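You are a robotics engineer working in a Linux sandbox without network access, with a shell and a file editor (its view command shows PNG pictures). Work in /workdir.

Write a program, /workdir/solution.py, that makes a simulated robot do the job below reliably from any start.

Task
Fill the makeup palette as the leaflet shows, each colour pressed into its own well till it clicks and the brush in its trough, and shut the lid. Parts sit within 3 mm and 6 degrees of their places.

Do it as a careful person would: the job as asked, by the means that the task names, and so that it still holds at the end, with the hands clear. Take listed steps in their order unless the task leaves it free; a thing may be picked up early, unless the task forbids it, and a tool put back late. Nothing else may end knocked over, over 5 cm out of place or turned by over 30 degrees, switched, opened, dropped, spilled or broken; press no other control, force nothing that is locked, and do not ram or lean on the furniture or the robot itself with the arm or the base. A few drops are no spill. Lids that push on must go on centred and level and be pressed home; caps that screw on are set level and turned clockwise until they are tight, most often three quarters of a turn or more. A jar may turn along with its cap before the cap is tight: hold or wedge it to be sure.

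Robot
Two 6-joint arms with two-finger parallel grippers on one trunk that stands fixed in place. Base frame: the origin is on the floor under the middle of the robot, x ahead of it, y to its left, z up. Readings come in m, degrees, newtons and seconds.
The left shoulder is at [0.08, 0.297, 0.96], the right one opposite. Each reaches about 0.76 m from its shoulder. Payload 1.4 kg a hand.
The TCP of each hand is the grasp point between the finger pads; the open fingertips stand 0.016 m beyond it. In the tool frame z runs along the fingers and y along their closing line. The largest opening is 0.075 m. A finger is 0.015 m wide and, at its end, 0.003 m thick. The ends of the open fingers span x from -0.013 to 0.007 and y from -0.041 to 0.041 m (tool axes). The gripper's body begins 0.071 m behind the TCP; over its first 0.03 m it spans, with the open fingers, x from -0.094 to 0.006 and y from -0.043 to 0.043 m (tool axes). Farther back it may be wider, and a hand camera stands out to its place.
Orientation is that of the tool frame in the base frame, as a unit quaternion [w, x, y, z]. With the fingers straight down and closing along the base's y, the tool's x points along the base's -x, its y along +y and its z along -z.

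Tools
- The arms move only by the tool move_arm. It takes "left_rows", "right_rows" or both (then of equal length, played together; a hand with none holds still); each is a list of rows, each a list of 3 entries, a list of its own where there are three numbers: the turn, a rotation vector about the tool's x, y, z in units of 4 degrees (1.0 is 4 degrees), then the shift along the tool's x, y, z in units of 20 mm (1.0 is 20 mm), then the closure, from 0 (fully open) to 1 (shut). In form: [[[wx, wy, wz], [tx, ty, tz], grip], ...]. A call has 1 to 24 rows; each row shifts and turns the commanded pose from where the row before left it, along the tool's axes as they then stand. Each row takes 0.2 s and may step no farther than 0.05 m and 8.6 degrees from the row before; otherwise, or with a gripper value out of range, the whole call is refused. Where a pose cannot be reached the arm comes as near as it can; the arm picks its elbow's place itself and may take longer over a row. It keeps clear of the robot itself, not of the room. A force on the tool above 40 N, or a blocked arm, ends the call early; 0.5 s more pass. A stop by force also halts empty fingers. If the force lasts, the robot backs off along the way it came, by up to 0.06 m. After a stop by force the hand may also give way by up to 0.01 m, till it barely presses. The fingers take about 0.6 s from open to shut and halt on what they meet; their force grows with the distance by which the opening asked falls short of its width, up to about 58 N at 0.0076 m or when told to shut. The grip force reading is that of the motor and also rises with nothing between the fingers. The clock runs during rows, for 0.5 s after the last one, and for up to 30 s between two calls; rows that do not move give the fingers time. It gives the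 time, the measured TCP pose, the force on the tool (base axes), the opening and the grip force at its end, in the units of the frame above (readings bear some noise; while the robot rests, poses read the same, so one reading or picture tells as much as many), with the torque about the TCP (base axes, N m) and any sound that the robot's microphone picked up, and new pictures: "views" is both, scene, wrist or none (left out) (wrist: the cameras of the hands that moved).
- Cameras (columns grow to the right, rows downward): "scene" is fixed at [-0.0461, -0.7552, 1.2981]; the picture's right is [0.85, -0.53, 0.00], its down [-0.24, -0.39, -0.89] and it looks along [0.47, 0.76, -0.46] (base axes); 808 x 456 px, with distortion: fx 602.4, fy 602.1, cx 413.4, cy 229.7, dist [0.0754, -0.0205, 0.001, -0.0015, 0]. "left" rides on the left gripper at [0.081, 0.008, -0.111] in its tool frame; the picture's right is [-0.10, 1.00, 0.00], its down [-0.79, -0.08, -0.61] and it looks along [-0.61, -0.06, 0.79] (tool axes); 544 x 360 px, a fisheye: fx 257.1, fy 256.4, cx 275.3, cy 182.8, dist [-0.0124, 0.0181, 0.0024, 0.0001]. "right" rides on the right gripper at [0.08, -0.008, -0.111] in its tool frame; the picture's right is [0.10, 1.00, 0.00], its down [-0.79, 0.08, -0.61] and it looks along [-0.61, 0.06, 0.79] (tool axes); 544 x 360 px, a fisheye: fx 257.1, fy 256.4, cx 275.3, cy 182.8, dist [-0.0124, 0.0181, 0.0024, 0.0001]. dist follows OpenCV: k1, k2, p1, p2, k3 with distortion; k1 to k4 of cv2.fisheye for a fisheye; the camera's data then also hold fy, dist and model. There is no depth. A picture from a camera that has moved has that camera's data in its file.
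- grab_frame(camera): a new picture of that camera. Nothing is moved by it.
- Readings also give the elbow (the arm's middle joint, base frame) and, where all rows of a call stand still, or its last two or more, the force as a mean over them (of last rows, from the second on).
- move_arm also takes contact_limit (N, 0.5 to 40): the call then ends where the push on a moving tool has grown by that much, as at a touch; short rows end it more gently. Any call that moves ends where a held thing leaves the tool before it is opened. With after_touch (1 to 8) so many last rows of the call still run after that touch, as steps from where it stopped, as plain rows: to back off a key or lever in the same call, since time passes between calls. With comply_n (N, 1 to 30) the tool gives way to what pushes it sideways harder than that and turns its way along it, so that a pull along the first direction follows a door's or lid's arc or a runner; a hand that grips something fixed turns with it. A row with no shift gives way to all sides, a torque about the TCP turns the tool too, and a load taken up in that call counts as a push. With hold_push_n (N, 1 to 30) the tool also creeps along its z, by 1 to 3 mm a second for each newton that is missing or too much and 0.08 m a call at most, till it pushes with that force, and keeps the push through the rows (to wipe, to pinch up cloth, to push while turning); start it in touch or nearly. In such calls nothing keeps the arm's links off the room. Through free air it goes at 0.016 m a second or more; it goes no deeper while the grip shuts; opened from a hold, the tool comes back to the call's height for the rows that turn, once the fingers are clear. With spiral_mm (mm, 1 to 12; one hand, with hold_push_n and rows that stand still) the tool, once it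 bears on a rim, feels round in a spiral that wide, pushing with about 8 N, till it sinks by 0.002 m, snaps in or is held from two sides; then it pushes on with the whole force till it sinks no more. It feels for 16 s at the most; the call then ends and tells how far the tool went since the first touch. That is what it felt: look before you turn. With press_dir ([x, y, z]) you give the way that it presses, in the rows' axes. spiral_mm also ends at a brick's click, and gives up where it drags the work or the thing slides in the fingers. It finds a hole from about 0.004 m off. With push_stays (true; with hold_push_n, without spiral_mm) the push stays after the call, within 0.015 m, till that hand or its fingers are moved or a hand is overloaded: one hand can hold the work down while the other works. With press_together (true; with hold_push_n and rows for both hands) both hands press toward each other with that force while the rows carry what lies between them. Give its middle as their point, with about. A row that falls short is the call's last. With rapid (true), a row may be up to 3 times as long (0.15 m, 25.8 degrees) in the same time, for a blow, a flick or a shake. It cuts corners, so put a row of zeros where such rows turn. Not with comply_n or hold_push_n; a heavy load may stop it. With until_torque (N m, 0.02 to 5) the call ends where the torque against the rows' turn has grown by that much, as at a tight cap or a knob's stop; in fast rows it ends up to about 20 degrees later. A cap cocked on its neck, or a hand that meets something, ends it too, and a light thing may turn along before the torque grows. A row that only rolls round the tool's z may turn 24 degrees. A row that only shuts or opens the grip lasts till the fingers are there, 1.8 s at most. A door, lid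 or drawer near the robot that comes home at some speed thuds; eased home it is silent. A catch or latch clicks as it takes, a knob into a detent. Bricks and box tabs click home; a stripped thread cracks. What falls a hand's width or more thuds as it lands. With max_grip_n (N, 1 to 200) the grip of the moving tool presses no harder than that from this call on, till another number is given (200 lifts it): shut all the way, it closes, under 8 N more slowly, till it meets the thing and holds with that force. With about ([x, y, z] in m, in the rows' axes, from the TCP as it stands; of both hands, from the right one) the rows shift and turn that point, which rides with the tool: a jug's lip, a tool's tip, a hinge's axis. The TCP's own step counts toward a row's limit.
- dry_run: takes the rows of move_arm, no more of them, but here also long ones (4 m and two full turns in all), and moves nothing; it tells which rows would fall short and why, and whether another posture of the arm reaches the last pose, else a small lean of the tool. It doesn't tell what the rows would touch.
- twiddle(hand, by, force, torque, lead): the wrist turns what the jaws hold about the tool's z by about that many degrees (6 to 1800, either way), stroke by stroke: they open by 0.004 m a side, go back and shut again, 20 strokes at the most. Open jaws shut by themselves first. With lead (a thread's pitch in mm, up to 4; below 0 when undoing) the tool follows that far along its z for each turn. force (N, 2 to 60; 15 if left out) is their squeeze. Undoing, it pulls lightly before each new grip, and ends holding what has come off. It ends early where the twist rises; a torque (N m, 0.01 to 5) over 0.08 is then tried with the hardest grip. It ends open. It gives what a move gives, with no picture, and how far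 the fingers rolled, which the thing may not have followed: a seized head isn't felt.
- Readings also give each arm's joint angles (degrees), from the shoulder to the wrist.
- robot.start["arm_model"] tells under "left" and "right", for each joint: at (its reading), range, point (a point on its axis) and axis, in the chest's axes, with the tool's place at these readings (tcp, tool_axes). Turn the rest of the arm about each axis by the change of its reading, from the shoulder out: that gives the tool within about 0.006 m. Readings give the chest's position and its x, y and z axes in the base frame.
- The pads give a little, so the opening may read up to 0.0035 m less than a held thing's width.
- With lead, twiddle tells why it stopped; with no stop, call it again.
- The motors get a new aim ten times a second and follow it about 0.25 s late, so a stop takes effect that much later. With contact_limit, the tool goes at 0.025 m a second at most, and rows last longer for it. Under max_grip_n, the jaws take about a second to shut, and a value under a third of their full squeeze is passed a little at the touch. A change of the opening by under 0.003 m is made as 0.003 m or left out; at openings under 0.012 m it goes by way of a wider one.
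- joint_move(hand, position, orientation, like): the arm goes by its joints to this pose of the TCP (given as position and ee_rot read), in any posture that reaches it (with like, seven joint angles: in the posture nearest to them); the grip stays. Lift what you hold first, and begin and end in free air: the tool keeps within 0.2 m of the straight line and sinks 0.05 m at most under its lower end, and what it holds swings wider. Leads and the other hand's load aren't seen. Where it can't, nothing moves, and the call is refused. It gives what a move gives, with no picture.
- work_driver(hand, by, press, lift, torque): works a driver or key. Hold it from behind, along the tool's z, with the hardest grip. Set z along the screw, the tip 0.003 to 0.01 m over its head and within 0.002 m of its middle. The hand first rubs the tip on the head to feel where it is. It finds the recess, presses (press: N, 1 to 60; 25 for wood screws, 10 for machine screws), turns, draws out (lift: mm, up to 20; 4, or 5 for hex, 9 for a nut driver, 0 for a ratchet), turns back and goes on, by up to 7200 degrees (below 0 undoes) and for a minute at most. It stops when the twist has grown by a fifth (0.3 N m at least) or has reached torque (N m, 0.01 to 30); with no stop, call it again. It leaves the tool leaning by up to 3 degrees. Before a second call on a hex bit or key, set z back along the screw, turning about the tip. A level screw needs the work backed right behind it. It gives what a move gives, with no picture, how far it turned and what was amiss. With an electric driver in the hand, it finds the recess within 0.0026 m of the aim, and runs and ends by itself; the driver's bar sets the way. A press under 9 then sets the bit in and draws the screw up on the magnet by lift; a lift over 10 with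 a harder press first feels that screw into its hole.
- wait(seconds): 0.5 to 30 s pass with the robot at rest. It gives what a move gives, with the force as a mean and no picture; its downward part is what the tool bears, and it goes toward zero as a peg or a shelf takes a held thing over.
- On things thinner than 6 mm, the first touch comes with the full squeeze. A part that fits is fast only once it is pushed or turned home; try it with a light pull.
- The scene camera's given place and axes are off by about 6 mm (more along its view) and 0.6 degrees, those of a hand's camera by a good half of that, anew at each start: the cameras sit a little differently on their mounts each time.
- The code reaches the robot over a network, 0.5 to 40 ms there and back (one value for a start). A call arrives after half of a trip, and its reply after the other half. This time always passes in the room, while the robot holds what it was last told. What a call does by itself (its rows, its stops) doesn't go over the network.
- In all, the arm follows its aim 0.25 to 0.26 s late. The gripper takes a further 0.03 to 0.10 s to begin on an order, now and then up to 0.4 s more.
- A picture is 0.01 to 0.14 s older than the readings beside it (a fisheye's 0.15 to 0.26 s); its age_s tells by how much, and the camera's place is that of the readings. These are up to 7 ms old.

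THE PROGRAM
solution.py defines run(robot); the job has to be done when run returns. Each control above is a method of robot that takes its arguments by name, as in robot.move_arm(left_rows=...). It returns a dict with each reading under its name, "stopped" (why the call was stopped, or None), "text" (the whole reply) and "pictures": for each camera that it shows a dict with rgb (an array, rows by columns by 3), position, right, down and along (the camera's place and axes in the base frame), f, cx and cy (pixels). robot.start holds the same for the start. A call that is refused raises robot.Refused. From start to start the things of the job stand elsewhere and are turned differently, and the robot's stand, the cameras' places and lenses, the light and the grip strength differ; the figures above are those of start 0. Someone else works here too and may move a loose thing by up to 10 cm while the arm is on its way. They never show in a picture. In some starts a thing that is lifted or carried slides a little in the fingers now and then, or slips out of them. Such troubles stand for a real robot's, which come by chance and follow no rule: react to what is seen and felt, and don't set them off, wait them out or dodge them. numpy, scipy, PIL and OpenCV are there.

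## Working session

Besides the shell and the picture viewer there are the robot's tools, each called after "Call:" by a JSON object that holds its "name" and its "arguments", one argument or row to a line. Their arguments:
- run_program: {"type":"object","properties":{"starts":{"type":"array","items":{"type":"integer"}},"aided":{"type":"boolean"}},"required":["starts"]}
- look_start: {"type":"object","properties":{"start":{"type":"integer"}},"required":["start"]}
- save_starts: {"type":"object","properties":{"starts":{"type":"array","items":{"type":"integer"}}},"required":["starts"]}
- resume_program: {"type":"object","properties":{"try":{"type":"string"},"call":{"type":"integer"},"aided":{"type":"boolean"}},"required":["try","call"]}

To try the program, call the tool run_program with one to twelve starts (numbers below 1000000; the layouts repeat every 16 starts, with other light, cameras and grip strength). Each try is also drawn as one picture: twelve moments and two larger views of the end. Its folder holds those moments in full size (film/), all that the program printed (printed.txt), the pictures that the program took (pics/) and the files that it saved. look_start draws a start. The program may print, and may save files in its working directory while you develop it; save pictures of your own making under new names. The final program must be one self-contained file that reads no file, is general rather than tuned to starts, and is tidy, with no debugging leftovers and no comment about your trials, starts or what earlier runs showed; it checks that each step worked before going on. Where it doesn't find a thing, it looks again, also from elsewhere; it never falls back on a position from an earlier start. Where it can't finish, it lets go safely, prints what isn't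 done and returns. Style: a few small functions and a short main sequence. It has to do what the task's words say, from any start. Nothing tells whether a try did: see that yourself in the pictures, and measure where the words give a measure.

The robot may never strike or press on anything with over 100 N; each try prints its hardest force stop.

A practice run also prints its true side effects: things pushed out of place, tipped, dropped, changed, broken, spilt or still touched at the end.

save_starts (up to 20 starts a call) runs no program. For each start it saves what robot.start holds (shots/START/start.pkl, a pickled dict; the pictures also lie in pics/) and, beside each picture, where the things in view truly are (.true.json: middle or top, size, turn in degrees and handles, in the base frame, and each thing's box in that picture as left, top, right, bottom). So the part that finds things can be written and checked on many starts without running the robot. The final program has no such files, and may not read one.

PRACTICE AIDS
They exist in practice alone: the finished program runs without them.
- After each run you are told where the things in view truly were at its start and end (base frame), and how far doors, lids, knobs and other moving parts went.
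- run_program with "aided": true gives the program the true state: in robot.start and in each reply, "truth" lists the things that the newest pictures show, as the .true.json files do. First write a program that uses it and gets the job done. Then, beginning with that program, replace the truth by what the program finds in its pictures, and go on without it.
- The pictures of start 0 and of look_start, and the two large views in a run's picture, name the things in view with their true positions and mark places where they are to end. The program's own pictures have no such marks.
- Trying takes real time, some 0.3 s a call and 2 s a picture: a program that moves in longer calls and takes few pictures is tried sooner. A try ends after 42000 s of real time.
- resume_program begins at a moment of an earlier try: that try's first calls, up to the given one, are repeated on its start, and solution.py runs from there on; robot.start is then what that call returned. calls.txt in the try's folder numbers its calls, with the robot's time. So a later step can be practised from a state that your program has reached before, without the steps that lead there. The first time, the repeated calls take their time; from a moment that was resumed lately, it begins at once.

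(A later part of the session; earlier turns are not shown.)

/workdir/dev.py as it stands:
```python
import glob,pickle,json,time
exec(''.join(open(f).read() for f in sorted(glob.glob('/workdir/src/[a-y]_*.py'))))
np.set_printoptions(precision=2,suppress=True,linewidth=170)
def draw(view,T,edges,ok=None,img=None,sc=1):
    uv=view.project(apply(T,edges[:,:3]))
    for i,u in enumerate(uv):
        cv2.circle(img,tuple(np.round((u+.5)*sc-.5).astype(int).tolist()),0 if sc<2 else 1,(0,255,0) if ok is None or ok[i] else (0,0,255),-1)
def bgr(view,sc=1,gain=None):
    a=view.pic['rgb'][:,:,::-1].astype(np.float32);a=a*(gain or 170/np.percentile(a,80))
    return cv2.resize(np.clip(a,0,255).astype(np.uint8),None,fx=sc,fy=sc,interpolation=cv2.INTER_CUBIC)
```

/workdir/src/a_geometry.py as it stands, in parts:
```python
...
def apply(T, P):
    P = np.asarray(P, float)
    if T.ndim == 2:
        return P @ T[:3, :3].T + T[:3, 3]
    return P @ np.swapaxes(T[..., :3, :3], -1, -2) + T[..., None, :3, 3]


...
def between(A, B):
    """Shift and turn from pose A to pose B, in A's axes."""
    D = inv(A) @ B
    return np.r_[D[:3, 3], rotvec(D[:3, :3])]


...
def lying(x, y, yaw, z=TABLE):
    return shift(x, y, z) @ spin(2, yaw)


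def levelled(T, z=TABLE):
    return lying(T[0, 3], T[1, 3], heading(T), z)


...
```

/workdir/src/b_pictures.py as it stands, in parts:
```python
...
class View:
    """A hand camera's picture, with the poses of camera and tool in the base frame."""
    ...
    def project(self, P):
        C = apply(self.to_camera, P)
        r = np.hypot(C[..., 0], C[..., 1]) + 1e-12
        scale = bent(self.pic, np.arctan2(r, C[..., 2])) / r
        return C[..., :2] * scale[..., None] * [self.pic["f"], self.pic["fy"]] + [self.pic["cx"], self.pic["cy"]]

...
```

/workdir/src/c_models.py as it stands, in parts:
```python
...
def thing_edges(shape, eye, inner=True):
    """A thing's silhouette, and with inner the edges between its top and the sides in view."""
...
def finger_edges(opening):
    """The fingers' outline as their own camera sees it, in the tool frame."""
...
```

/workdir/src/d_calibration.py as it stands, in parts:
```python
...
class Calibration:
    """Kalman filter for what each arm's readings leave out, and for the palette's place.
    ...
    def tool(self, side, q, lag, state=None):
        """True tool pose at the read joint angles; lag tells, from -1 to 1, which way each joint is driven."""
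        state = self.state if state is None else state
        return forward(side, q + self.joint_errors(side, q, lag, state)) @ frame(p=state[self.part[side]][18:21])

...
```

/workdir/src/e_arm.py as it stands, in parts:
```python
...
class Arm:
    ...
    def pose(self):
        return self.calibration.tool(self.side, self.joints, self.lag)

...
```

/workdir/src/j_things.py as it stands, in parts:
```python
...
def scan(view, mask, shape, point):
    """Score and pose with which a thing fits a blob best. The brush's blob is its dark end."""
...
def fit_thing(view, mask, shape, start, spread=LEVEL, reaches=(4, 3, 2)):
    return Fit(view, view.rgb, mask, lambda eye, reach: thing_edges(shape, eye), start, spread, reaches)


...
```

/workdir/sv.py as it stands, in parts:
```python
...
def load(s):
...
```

```bash
cd /workdir; wc -l solution.py; cut -c1-170 runs/020_start16/trace.txt | sed -n '1,135p'
```

```text
1920 solution.py
   0.0   0 survey
   3.7   2  tour
   4.5   3   route -> left 2 [252.7 265.4 980. ] yaw 0 tilt 6
   6.3   5   look -> #0 left
   6.3   5   route -> left 3 [432.3 274.6 980. ] yaw 0 tilt -12
   9.7   7   look -> #1 left
   9.7   7   route -> left 2 [446.2 253.4 980. ] yaw -50 tilt -15
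  12.9   9   look -> #2 left
  12.9   9   route -> left 4 [414.5  77.2 980. ] yaw -25 tilt -12
  17.3  11   look -> #3 left
  17.3  11   route -> left 3 [253.   61.8 980. ] yaw -20 tilt 3
  21.4  13   look -> #4 left
  21.4  13   route -> left 3 [ 240.  300. 1000.] yaw 0 tilt 0
  26.4  15   route -> right 2 [ 252.3 -266.5  980. ] yaw 0 tilt 6
  28.2  17   look -> #5 right
  28.2  17   route -> right 2 [ 444.2 -264.6  980. ] yaw 0 tilt -12
  31.2  19   look -> #6 right
  31.2  19   route -> right 2 [ 440. -244.  980.] yaw 50 tilt -15
  34.4  21   look -> #7 right
  34.4  21   route -> right 3 [417.3 -71.7 980. ] yaw 25 tilt -12
  38.9  23   look -> #8 right
  38.9  23   route -> right 3 [264.3 -64.2 980. ] yaw 20 tilt 3
  42.7  25   look -> #9 right
  42.7  25  find_things
  42.7  25  find_things -> (0.308,0.136,1) (0.358,-0.077,46) (0.366,0.196,73) (0.457,0.210,81) (0.334,0.387,-4) (0.449,0.315,20) (0.398,0.249,-4) (0.481,0.416,36) (0.403,
  42.7  25 fill 0 0.18 left 26.00
  42.7  25  route -> right 4 [ 240. -300. 1000.] yaw 0 tilt 0
  56.4  26  pick_up 0 (0.308,0.136,1)
  57.3  27   route -> left 2 [308.  147.4 813.9] yaw -89 tilt -26
  61.7  29   look -> #10 left
  61.7  29   notice -> [0, 2]
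  63.8  30   settle -> [ 0.7 -1.3  1.4]
  65.9  32   touch -> 1.00 err [-0.5  3.   2.6] F 9.90
  65.9  32   feel -> True 1.79
  66.6  33   look -> #11 left
  67.4  34   settle -> [ 1.8 -2.9  0.3]
  70.3  36  pick_up -> 26.90 [-3.   0.  12.7]
  70.3  36  set_in 0
  70.3  36   route -> left 2 [498.9 104.9 810.7] yaw 1 tilt -26
  74.7  38   look -> #12 left
  74.7  38   check_load -> True x,y,z [-2.3  0.3 15.6] tilt 0.22 err vs palette [2.9 1.5 0.1] true tilt 0
  74.7  38   check_palette -> True surprise 2.65 [2.5 3.4 0.2]
  79.1  42   touch -> 7.00 err [-1.7 -2.7 -1.5] F 4.30
  79.1  42   feel -> True 0.89
  80.0  43   ease_in (-1, 1)
  81.4  44    settle -> [2.8 1.6 2.1]
  84.2  47    touch -> 4.00 err [-0.4 -2.2 -1.8] F 2.90
  87.9  49   ease_in -> True [ 0.3  1.5 -4.7 -0.6  0.   0.1] F 2.80
  90.7  52  press_home 0
  92.9  53   route -> left 2 [505.7 104.1 794.8] yaw 7 tilt -22
  95.2  55   settle -> [-1.5  0.3 -1.8]
  97.1  57   touch -> 1.00 err [ 0.4 -3.   3.6] F 4.70
  99.9  60   ** None snap
 101.4  61   press -> True max F 14.90
 102.7  62  press_home -> True
 102.7  62 fill 1 0.28 left 26.00
 102.7  62  pick_up 1 (0.358,-0.077,46)
 103.9  63   route -> left 2 [349.7 -69.4 813.9] yaw -44 tilt -26
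 107.1  65   look -> #13 left
 107.1  65   notice -> [1, 12]
 109.1  66   settle -> [2.1 1.1 0.1]
 111.4  68   touch -> 1.00 err [-2.1 -2.   5. ] F 4.10
 111.4  68   feel -> True 14.50
 112.1  69   look -> #14 left
 113.9  71   settle -> [-1.   0.3 -0.5]
 116.5  73  pick_up -> 27.00 [ 0.8  0.  13.5]
 116.5  73  set_in 1
 116.5  73   route -> left 3 [505.   57.3 811.6] yaw 1 tilt -25
 120.0  75   look -> #15 left
 120.0  75   check_load -> True x,y,z [ 4.   0.1 15.1] tilt 0.28 err vs palette [-0.5 -1.5 -1.7] true tilt 0
 120.0  75   check_palette -> True surprise 4.77 [ 4.6  4.6 -0.5]
 125.3  80   touch -> 10.00 err [ 1.  -1.4 -1.3] F 5.30
 125.3  80   feel -> True 1.06
 126.2  81   ease_in (-1, 1)
 127.6  82    settle -> [1.6 1.7 2.4]
 130.4  85    touch -> 4.00 err [-0.6 -2.7 -2.2] F 4.30
 134.1  87   ease_in -> True [-0.4  2.8 -5.8 -0.2  0.   0.1] F 2.70
 136.9  90  press_home 1
 139.1  91   route -> left 2 [506.7  57.6 794.8] yaw 2 tilt -22
 141.0  93   settle -> [-0.3 -1.5 -1.3]
 142.8  95   touch -> 1.00 err [-0.9 -2.5  2.8] F 3.20
 146.6  99   ** None snap
 147.9 100   press -> True max F 18.60
 149.4 101  press_home -> True
 149.4 101 fill 2 0.23 left 26.00
 149.4 101  pick_up 2 (0.368,0.191,72)
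 150.4 102   route -> left 2 [356.7 195.1 813.9] yaw -18 tilt -26
 154.2 104   look -> #16 left
 154.2 104   notice -> [2, 5, 6, 9]
 156.2 105   settle -> [ 1.5 -1.7  2. ]
 158.5 107   touch -> 1.00 err [-1.4  1.5  0.1] F 4.60
 158.5 107   feel -> True 0.00
 159.3 108   look -> #17 left
 160.0 109   settle -> [ 2.4 -2.   0.1]
 162.7 111  pick_up -> 26.90 [-3.   0.  12.9]
 162.7 111  set_in 2
 162.7 111   route -> left 2 [501.7  11.4 811. ] yaw 1 tilt -26
 166.8 113   look -> #18 left
 166.8 113   check_load -> True x,y,z [ 3.5 -0.1 14.1] tilt 0.56 err vs palette [-2.4 -3.4  0.7] true tilt 1
 166.8 113   check_palette -> True surprise 5.16 [ 3.8  4.8 -0. ]
 169.5 115   touch -> 1.00 err [-0.7 -4.2  3.3] F 3.50
 169.5 115   feel -> True 7.67
 170.5 116   ease_in (-1, 1)
 171.8 117    settle -> [2.8 0.9 2.9]
 173.5 119    touch -> 1.00 err [-3.3 -0.  -2. ] F 2.40
 177.2 121   ease_in -> True [-3.5  2.5 -5.7 -0.3  0.7 -0. ] F 1.40
 180.0 124  press_home 2
 182.2 125   route -> left 2 [507.3  12.8 794.8] yaw -2 tilt -22
 184.3 127   settle -> [ 2.2  2.8 -1.6]
 186.2 129   touch -> 1.00 err [-3.1 -2.3  2.9] F 2.70
 189.9 133   ** None snap
 191.3 134   press -> True max F 19.40
 192.4 135  press_home -> True
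 192.4 135 fill 3 0.33 left 26.00
 192.4 135  pick_up 3 (0.457,0.210,81)
 193.4 136   route -> left 2 [445.4 211.6 813.9] yaw -9 tilt -26
 197.0 138   look -> #19 left
 197.0 138   notice -> [3, 5, 6]
 198.9 139   settle -> [ 2.3 -1.8  1.6]
 201.2 141   touch -> 1.00 err [-2.5  1.2 -1. ] F 4.10
 201.2 141   feel -> True 0.84
 201.9 142   look -> #20 left
 204.4 145   settle -> [ 2.6 -0.6  1.3]
 207.3 147  pick_up -> 27.20 [-2.6  0.  11.7]
 207.3 147  set_in 3
 207.3 147   route -> left 3 [502.8 -33.7 809.8] yaw 2 tilt -26
 211.4 149   look -> #21 left
 211.4 149   check_load -> True x,y,z [-3.4  0.4 14.8] tilt 1.77 err vs palette [-2.   1.3 -2.1] true tilt 1
 211.4 149   check_palette -> True surprise 4.28 [4.1 5.1 0.2]
 216.1 153   touch -> 7.00 err [-1.6 -2.4 -2.6] F 4.70
 216.1 153   feel -> True 4.95
 217.0 154   ease_in (-1, 1)
 219.4 156    settle -> [ 2.9 -1.5  3.4]
 221.1 158    touch -> 1.00 err [-1.3  1.1 -1.5] F 1.60
 224.8 160   ease_in -> True [-0.6  2.3 -3.4 -0.   0.4 -0.1] F 1.50
```

```bash
cd /workdir; wc -l src/*; cut -c1-170 runs/020_start16/trace.txt | grep -n -E "check_load|ease_in ->|press ->|fill|pick_up ->|recover" | sed -n '20,80p'; cut -c1-170 runs/020_start16/trace.txt | grep -v "^ *File\|^ *~\|^    " | tail -32
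```

```text
  159 src/a_geometry.py
  161 src/b_pictures.py
   76 src/c_models.py
   83 src/d_calibration.py
  144 src/e_arm.py
  137 src/f_room.py
  289 src/g_plan.py
   93 src/h_see.py
   54 src/i_leaflet.py
  179 src/j_things.py
  187 src/k_travel.py
  208 src/m_handle.py
   65 src/n_main.py
   85 src/z_dev.py
 1920 total
141: 241.4 175   press -> True max F 20.60
143: 242.7 176 fill 4 0.00 left 12.00
153: 259.8 188  pick_up -> 26.90 [ 2.4  0.  13.1]
157: 263.9 190   check_load -> True x,y,z [ 6.5  0.1 10.7] tilt 7.23 err vs palette [-4.7 -4.3  2.6] true tilt 1
164: 275.6 199   ease_in -> True [-3.8  3.3 -5.6 -0.2  1.   0.2] F 1.60
170: 290.8 213   press -> True max F 18.80
172: 292.1 214 fill 5 0.00 left 12.00
182: 310.4 231  pick_up -> 27.00 [-1.9  0.  12.8]
186: 313.9 233   check_load -> True x,y,z [-8.   1.2 13.5] tilt 12.19 err vs palette [-0.7  3.  -1.4] true tilt 1
193: 327.0 244   ease_in -> True [ 4.5  1.5 -6.9 -0.2 -0.5  0.5] F 5.60
199: 341.7 258   press -> True max F 19.40
201: 343.1 259 fill 6 0.01 left 12.00
211: 357.7 271  pick_up -> 26.90 [-0.2  0.  12.2]
215: 361.4 273   check_load -> True x,y,z [-5.4  1.5 12. ] tilt 10.21 err vs palette [-1.2  4.1  0.8] true tilt 1
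222: 372.9 282   ease_in -> True [ 4.5  0.1 -3.9 -0.9 -0.8  0.3] F 2.00
228: 388.4 296   press -> True max F 18.40
230: 389.7 297 fill 7 0.06 left 19.00
240: 406.8 309  pick_up -> 27.20 [-2.2  0.  11.9]
244: 412.3 311   check_load -> True x,y,z [-5.1 -0.1 19.2] tilt 29.75 err vs palette [-3.3 13.1 -1.3] true tilt 1
251: 432.8 323   ease_in -> False [-33.3  28.9  -1.5  -2.5  -3.1   0.6] F 6.80
252: 434.6 325 recover !! the well can't be reached with this grip
259:    fill(scene, k, carry)
264:  File "solution.py", line 1714, in fill
281:    recover(scene, trouble)
286:  File "solution.py", line 1814, in recover
 389.7 297 fill 7 0.06 left 19.00
 389.7 297  pick_up 7 (0.483,0.412,36)
 390.9 298   route -> left 3 [477.  407.  814.1] yaw 36 tilt -19
 395.9 300   look -> #31 left
 395.9 300   notice -> [7]
 397.8 301   settle -> [ 1.2  1.7 -0.3]
 401.9 305   touch -> 7.00 err [-2.   1.3 -1.2] F 4.30
 401.9 305   feel -> True 1.48
 402.7 306   look -> #32 left
 403.7 307   settle -> [1.2 2.  0.7]
 406.8 309  pick_up -> 27.20 [-2.2  0.  11.9]
 406.8 309  set_in 7
 406.8 309   route -> left 3 [458.9 -33.1 810.6] yaw 2 tilt -19
 412.3 311   look -> #33 left
 412.3 311   check_load -> True x,y,z [-5.1 -0.1 19.2] tilt 29.75 err vs palette [-3.3 13.1 -1.3] true tilt 1
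 412.3 311   check_palette -> True surprise 3.47 [5.4 6.3 0.1]
 421.1 314   touch -> 4.00 err [-45.5  29.8  -3.8] F 1.50
 421.1 314   feel -> True 9.06
 422.3 315   ease_in (-1, 1)
 425.5 317    settle -> [ 1.   0.9 -3.3]
 428.1 320    touch -> 4.00 err [-2.5 -0.5 -3.8] F 1.30
 432.8 323   ease_in -> False [-33.3  28.9  -1.5  -2.5  -3.1   0.6] F 6.80
 434.6 325 recover !! the well can't be reached with this grip
 434.6 325  put_down (0.340,0.100,0)
 434.6 325 Traceback (most recent call last):
<run_path>.Trouble: the well can't be reached with this grip

During handling of the above exception, another exception occurred:

Traceback (most recent call last):
<run_path>.Trouble: no clear way
```

View /workdir/runs/020_start16/film.png

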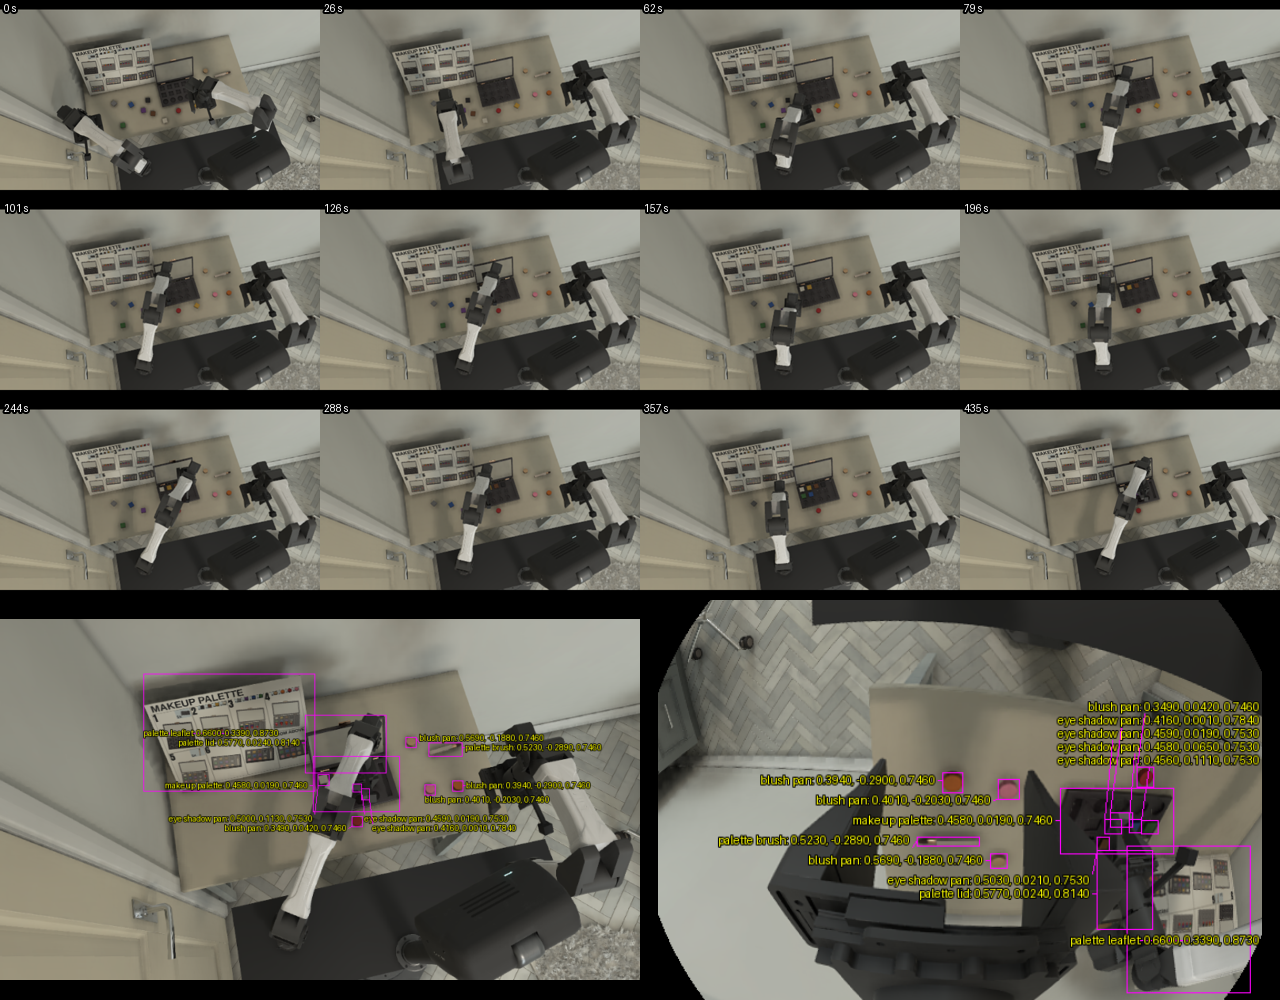

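```bash
cd /workdir; export OMP_NUM_THREADS=1 OPENBLAS_NUM_THREADS=1; cat > rl.py <<'E'
from dev import *
import sys
def runlog(name):
    d=pickle.load(open(glob.glob(f'runs/{name}*/log.pkl')[0],'rb'));cal=Calibration(d['start'])
    def view(i):
        e=d['views'][i];cal.state=e['state'].copy();return View(e['pic'],e['side'],e['joints'],e['lag'],e['opening'],cal),e
    return d,cal,view
def crop(im,uv,w,h,sc): 
    return np.ascontiguousarray(np.rot90(cv2.getRectSubPix(im,(w*sc,h*sc),tuple(map(float,(uv+.5)*sc))),2))
def grid(ims,n):
    ims=list(ims)+[ims[0]*0]*(-len(ims)%n);cv2.imwrite('v/a.png',np.vstack([np.hstack(ims[i:i+n]) for i in range(0,len(ims),n)]))
class FA: pass
E
cat > t3.py <<'E'
from rl import *
d,cal,view=runlog('020');ims=[]
for i,e in enumerate(d['views']):
    if e['held'] is None: continue
    v,e=view(i);T=v.tool@e['held'];im=bgr(v,4);im[~cv2.resize(v.open.astype(np.uint8),None,fx=4,fy=4,interpolation=0).astype(bool)]//=2
    E=thing_edges(e['shape'],apply(inv(T),v.eye));draw(v,T,E,[0]*len(E),im,4)
    f=fit_thing(v,v.open,e['shape'],T,[0.004, 0.0007, 0.0012, 0.015, 0.06, 0.015],(7,5,3,2));draw(v,f.pose,f.edges[f.matched],None,im,4)
    print(i,f.quality,f.seen.sum(),between(T,f.pose)*[1000,1000,1000,57,57,57]);ims.append(crop(im,v.project(apply(T,[(0,0,.0065)]))[0],90,90,4))
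grid(ims,4)
E
python3 t3.py
```

```text
12 0.7777777777777778 27 [-3.   -0.21 -1.45  0.12  2.21  0.12]
15 0.9642857142857143 28 [-3.36 -0.19 -1.5  -0.26  0.    0.15]
18 0.9285714285714286 28 [-6.58 -0.09 -0.98 -0.21 -0.77  0.4 ]
21 0.8518518518518519 27 [ 1.27 -0.39 -2.87 -0.12 -2.2   0.38]
24 0.8666666666666667 30 [-2.63 -0.1   1.59  0.25 -7.6   0.04]
27 0.5517241379310345 29 [-1.34 -0.39  0.6   0.42 -9.59 -0.49]
30 0.5 28 [-4.04 -0.34  3.17  0.17 -9.57  0.19]
33 0.8571428571428571 28 [ 11.82   0.15  -2.19  -0.16 -29.79   0.37]
```

View /workdir/v/a.png

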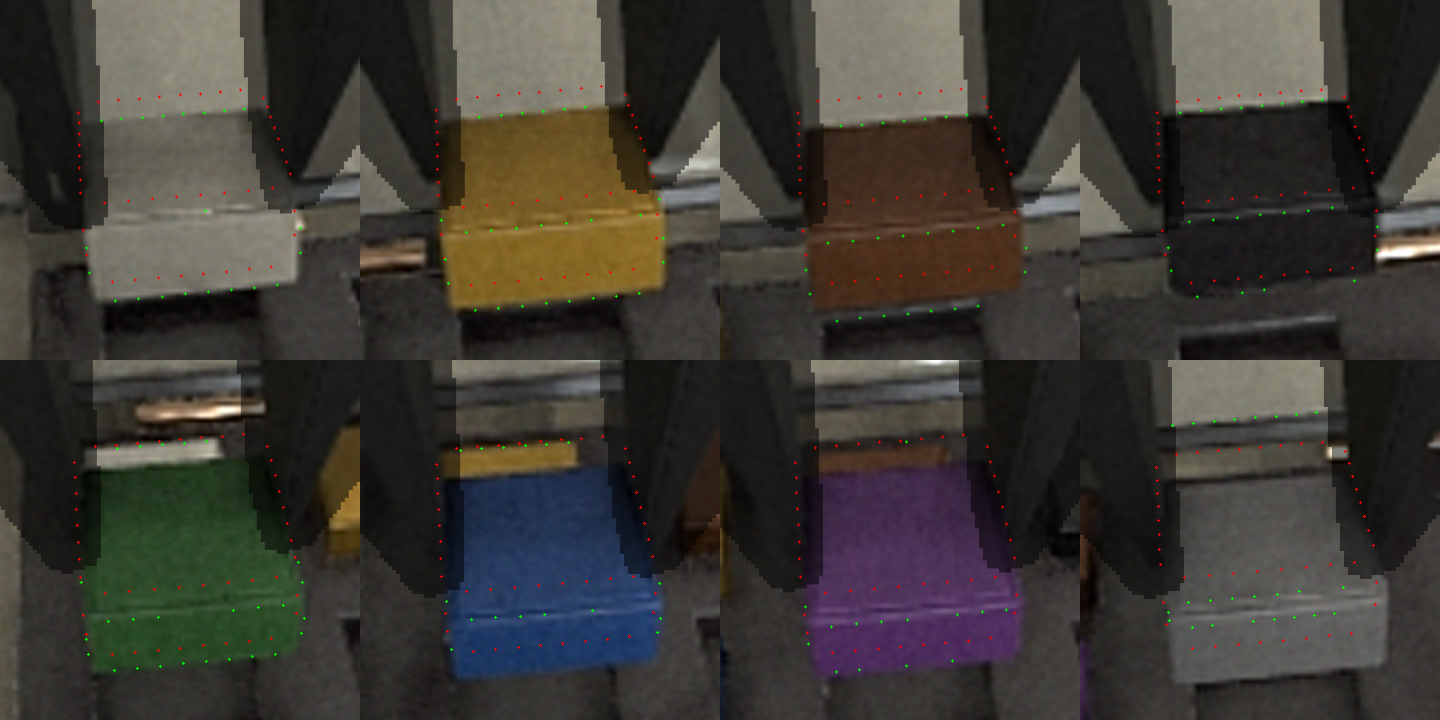

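```bash
cd /workdir; export OMP_NUM_THREADS=1 OPENBLAS_NUM_THREADS=1; cat > t3.py <<'E'
from rl import *
d,cal,view=runlog('020');ims=[]
for i in range(11,33,3):
    v,e=view(i);tip=apply(v.tool,PAD);t=min([t for t in e['truth'] if 'pan' in t['name']],key=lambda t:np.linalg.norm(t['centre']-tip))
    T=lying(*t['centre'][:2],rad(t['yaw']));im=bgr(v,4);im[~cv2.resize(v.open.astype(np.uint8),None,fx=4,fy=4,interpolation=0).astype(bool)]//=2
    sc,T0=scan(v,v.open,'square',T[:3,3])
    f=fit_thing(v,v.open,'square',T0,reaches=(10,7,5,3,2));draw(v,f.pose,f.edges,f.matched,im,4)
    E=finger_edges(v.opening);draw(v,v.tool,E,None,im,4)
    g=fit_thing(v,v.open,'square',f.pose,[.005,.005,.01,.1,.1,.1],(3,2))
    print(i,'%.2f'%f.quality,(f.pose[:3,3]-T[:3,3])*1000,'free',(g.pose[:3,3]-T[:3,3])*1000,'pad in thing',(apply(levelled(v.tool@DOWN,0)[:3,:3].T@np.eye(3,4)@np.eye(4) if 0 else np.eye(4),tip)-f.pose[:3,3])*1000,'tips z %.1f'%((apply(v.tool,[(x,0,.016) for x in(-.001,.007)])[:,2].min()-TABLE)*1000));ims.append(crop(im,v.project(apply(T,[(0,0,.0065)]))[0],110,90,4))
grid(ims,4)
E
python3 t3.py
```

```text
11 0.89 [ 3.34 -7.56 -0.54] free [ 3.45 -7.09 -0.31] pad in thing [-0.54  4.37  7.59] tips z 1.1
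14 0.93 [  4.57 -12.86  -0.54] free [  4.7  -13.11  -0.67] pad in thing [-0.97  0.37  9.45] tips z 2.9
17 0.98 [ 9.4  -4.   -2.04] free [ 9.45 -3.99 -2.08] pad in thing [-2.34 -0.16  8.13] tips z 0.1
20 1.00 [ 7.17 -2.77 -3.  ] free [ 7.49 -2.89 -3.21] pad in thing [-3.38  1.07  8.21] tips z -0.8
23 0.98 [ 3.51  1.96 -2.68] free [ 3.2   2.06 -2.51] pad in thing [-1.07  1.38  7.85] tips z 0.1
26 1.00 [ 6.85  0.58 -3.73] free [ 7.04  0.66 -3.95] pad in thing [-0.99 -0.55  7.62] tips z -1.2
29 0.84 [ 6.68 -2.02 -3.46] free [ 7.76 -2.22 -4.41] pad in thing [-1.63  0.5   7.97] tips z -0.5
32 0.84 [ 6.61  6.18 -6.28] free [ 8.36  7.28 -7.69] pad in thing [-5.77 -2.8  10.87] tips z -1.0
```

View /workdir/v/a.png

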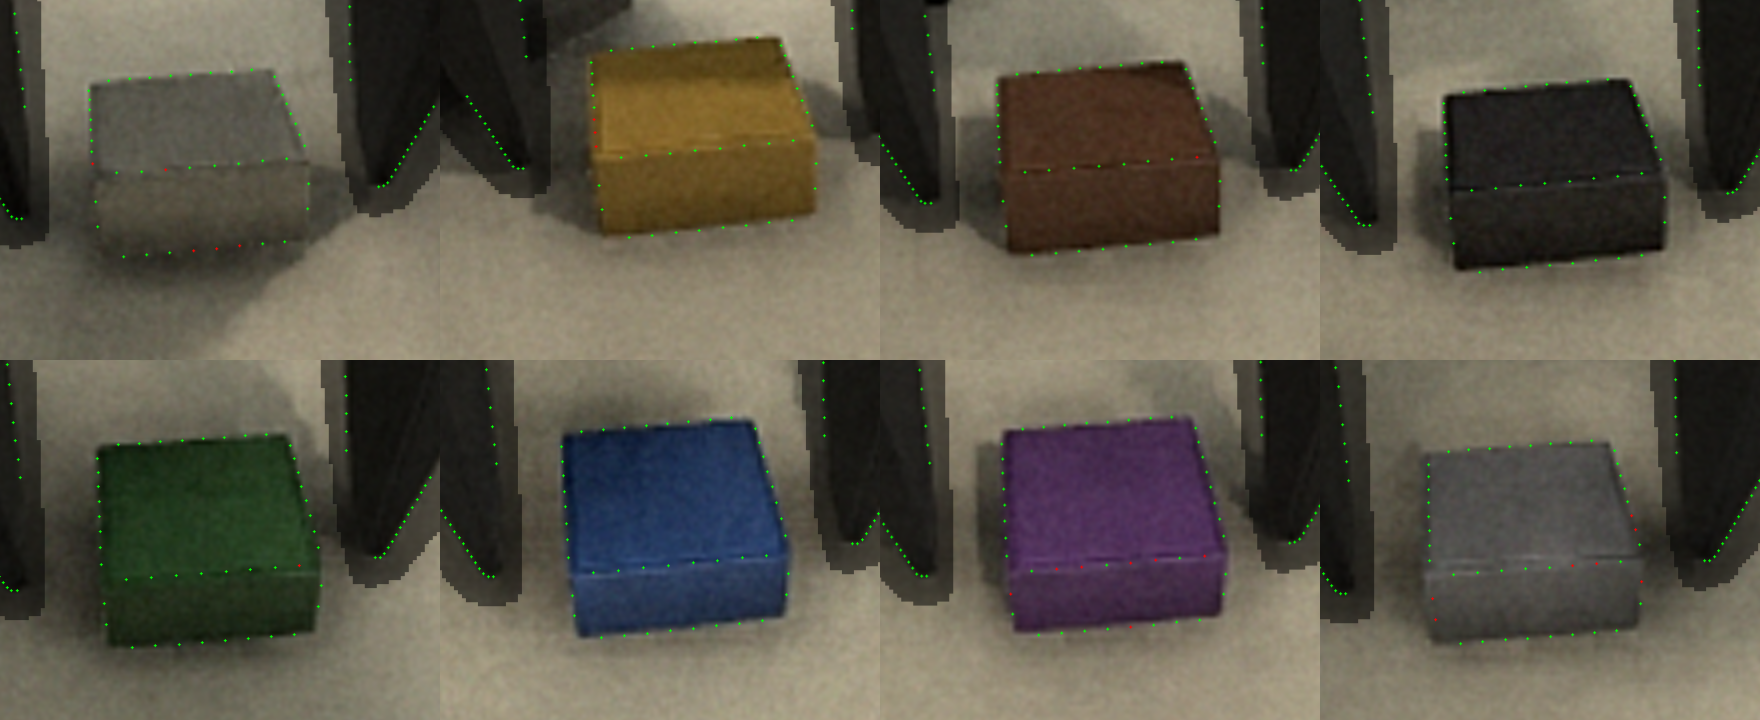

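```bash
cd /workdir && wc -l src/*.py && ls
```

```text
  159 src/a_geometry.py
  161 src/b_pictures.py
   76 src/c_models.py
   83 src/d_calibration.py
  144 src/e_arm.py
  137 src/f_room.py
  289 src/g_plan.py
   93 src/h_see.py
   54 src/i_leaflet.py
  179 src/j_things.py
  187 src/k_travel.py
  208 src/m_handle.py
   65 src/n_main.py
   85 src/z_dev.py
 1920 total
__pycache__
build.sh
cal.py
dev.py
ed.py
fing.py
geo.py
intr.py
kin.py
lay.py
mont.py
old
ov.py
pics
rl.py
runs
shots
solution.py
src
start0
sv.py
t1.py
t2.py
t3.py
v
```

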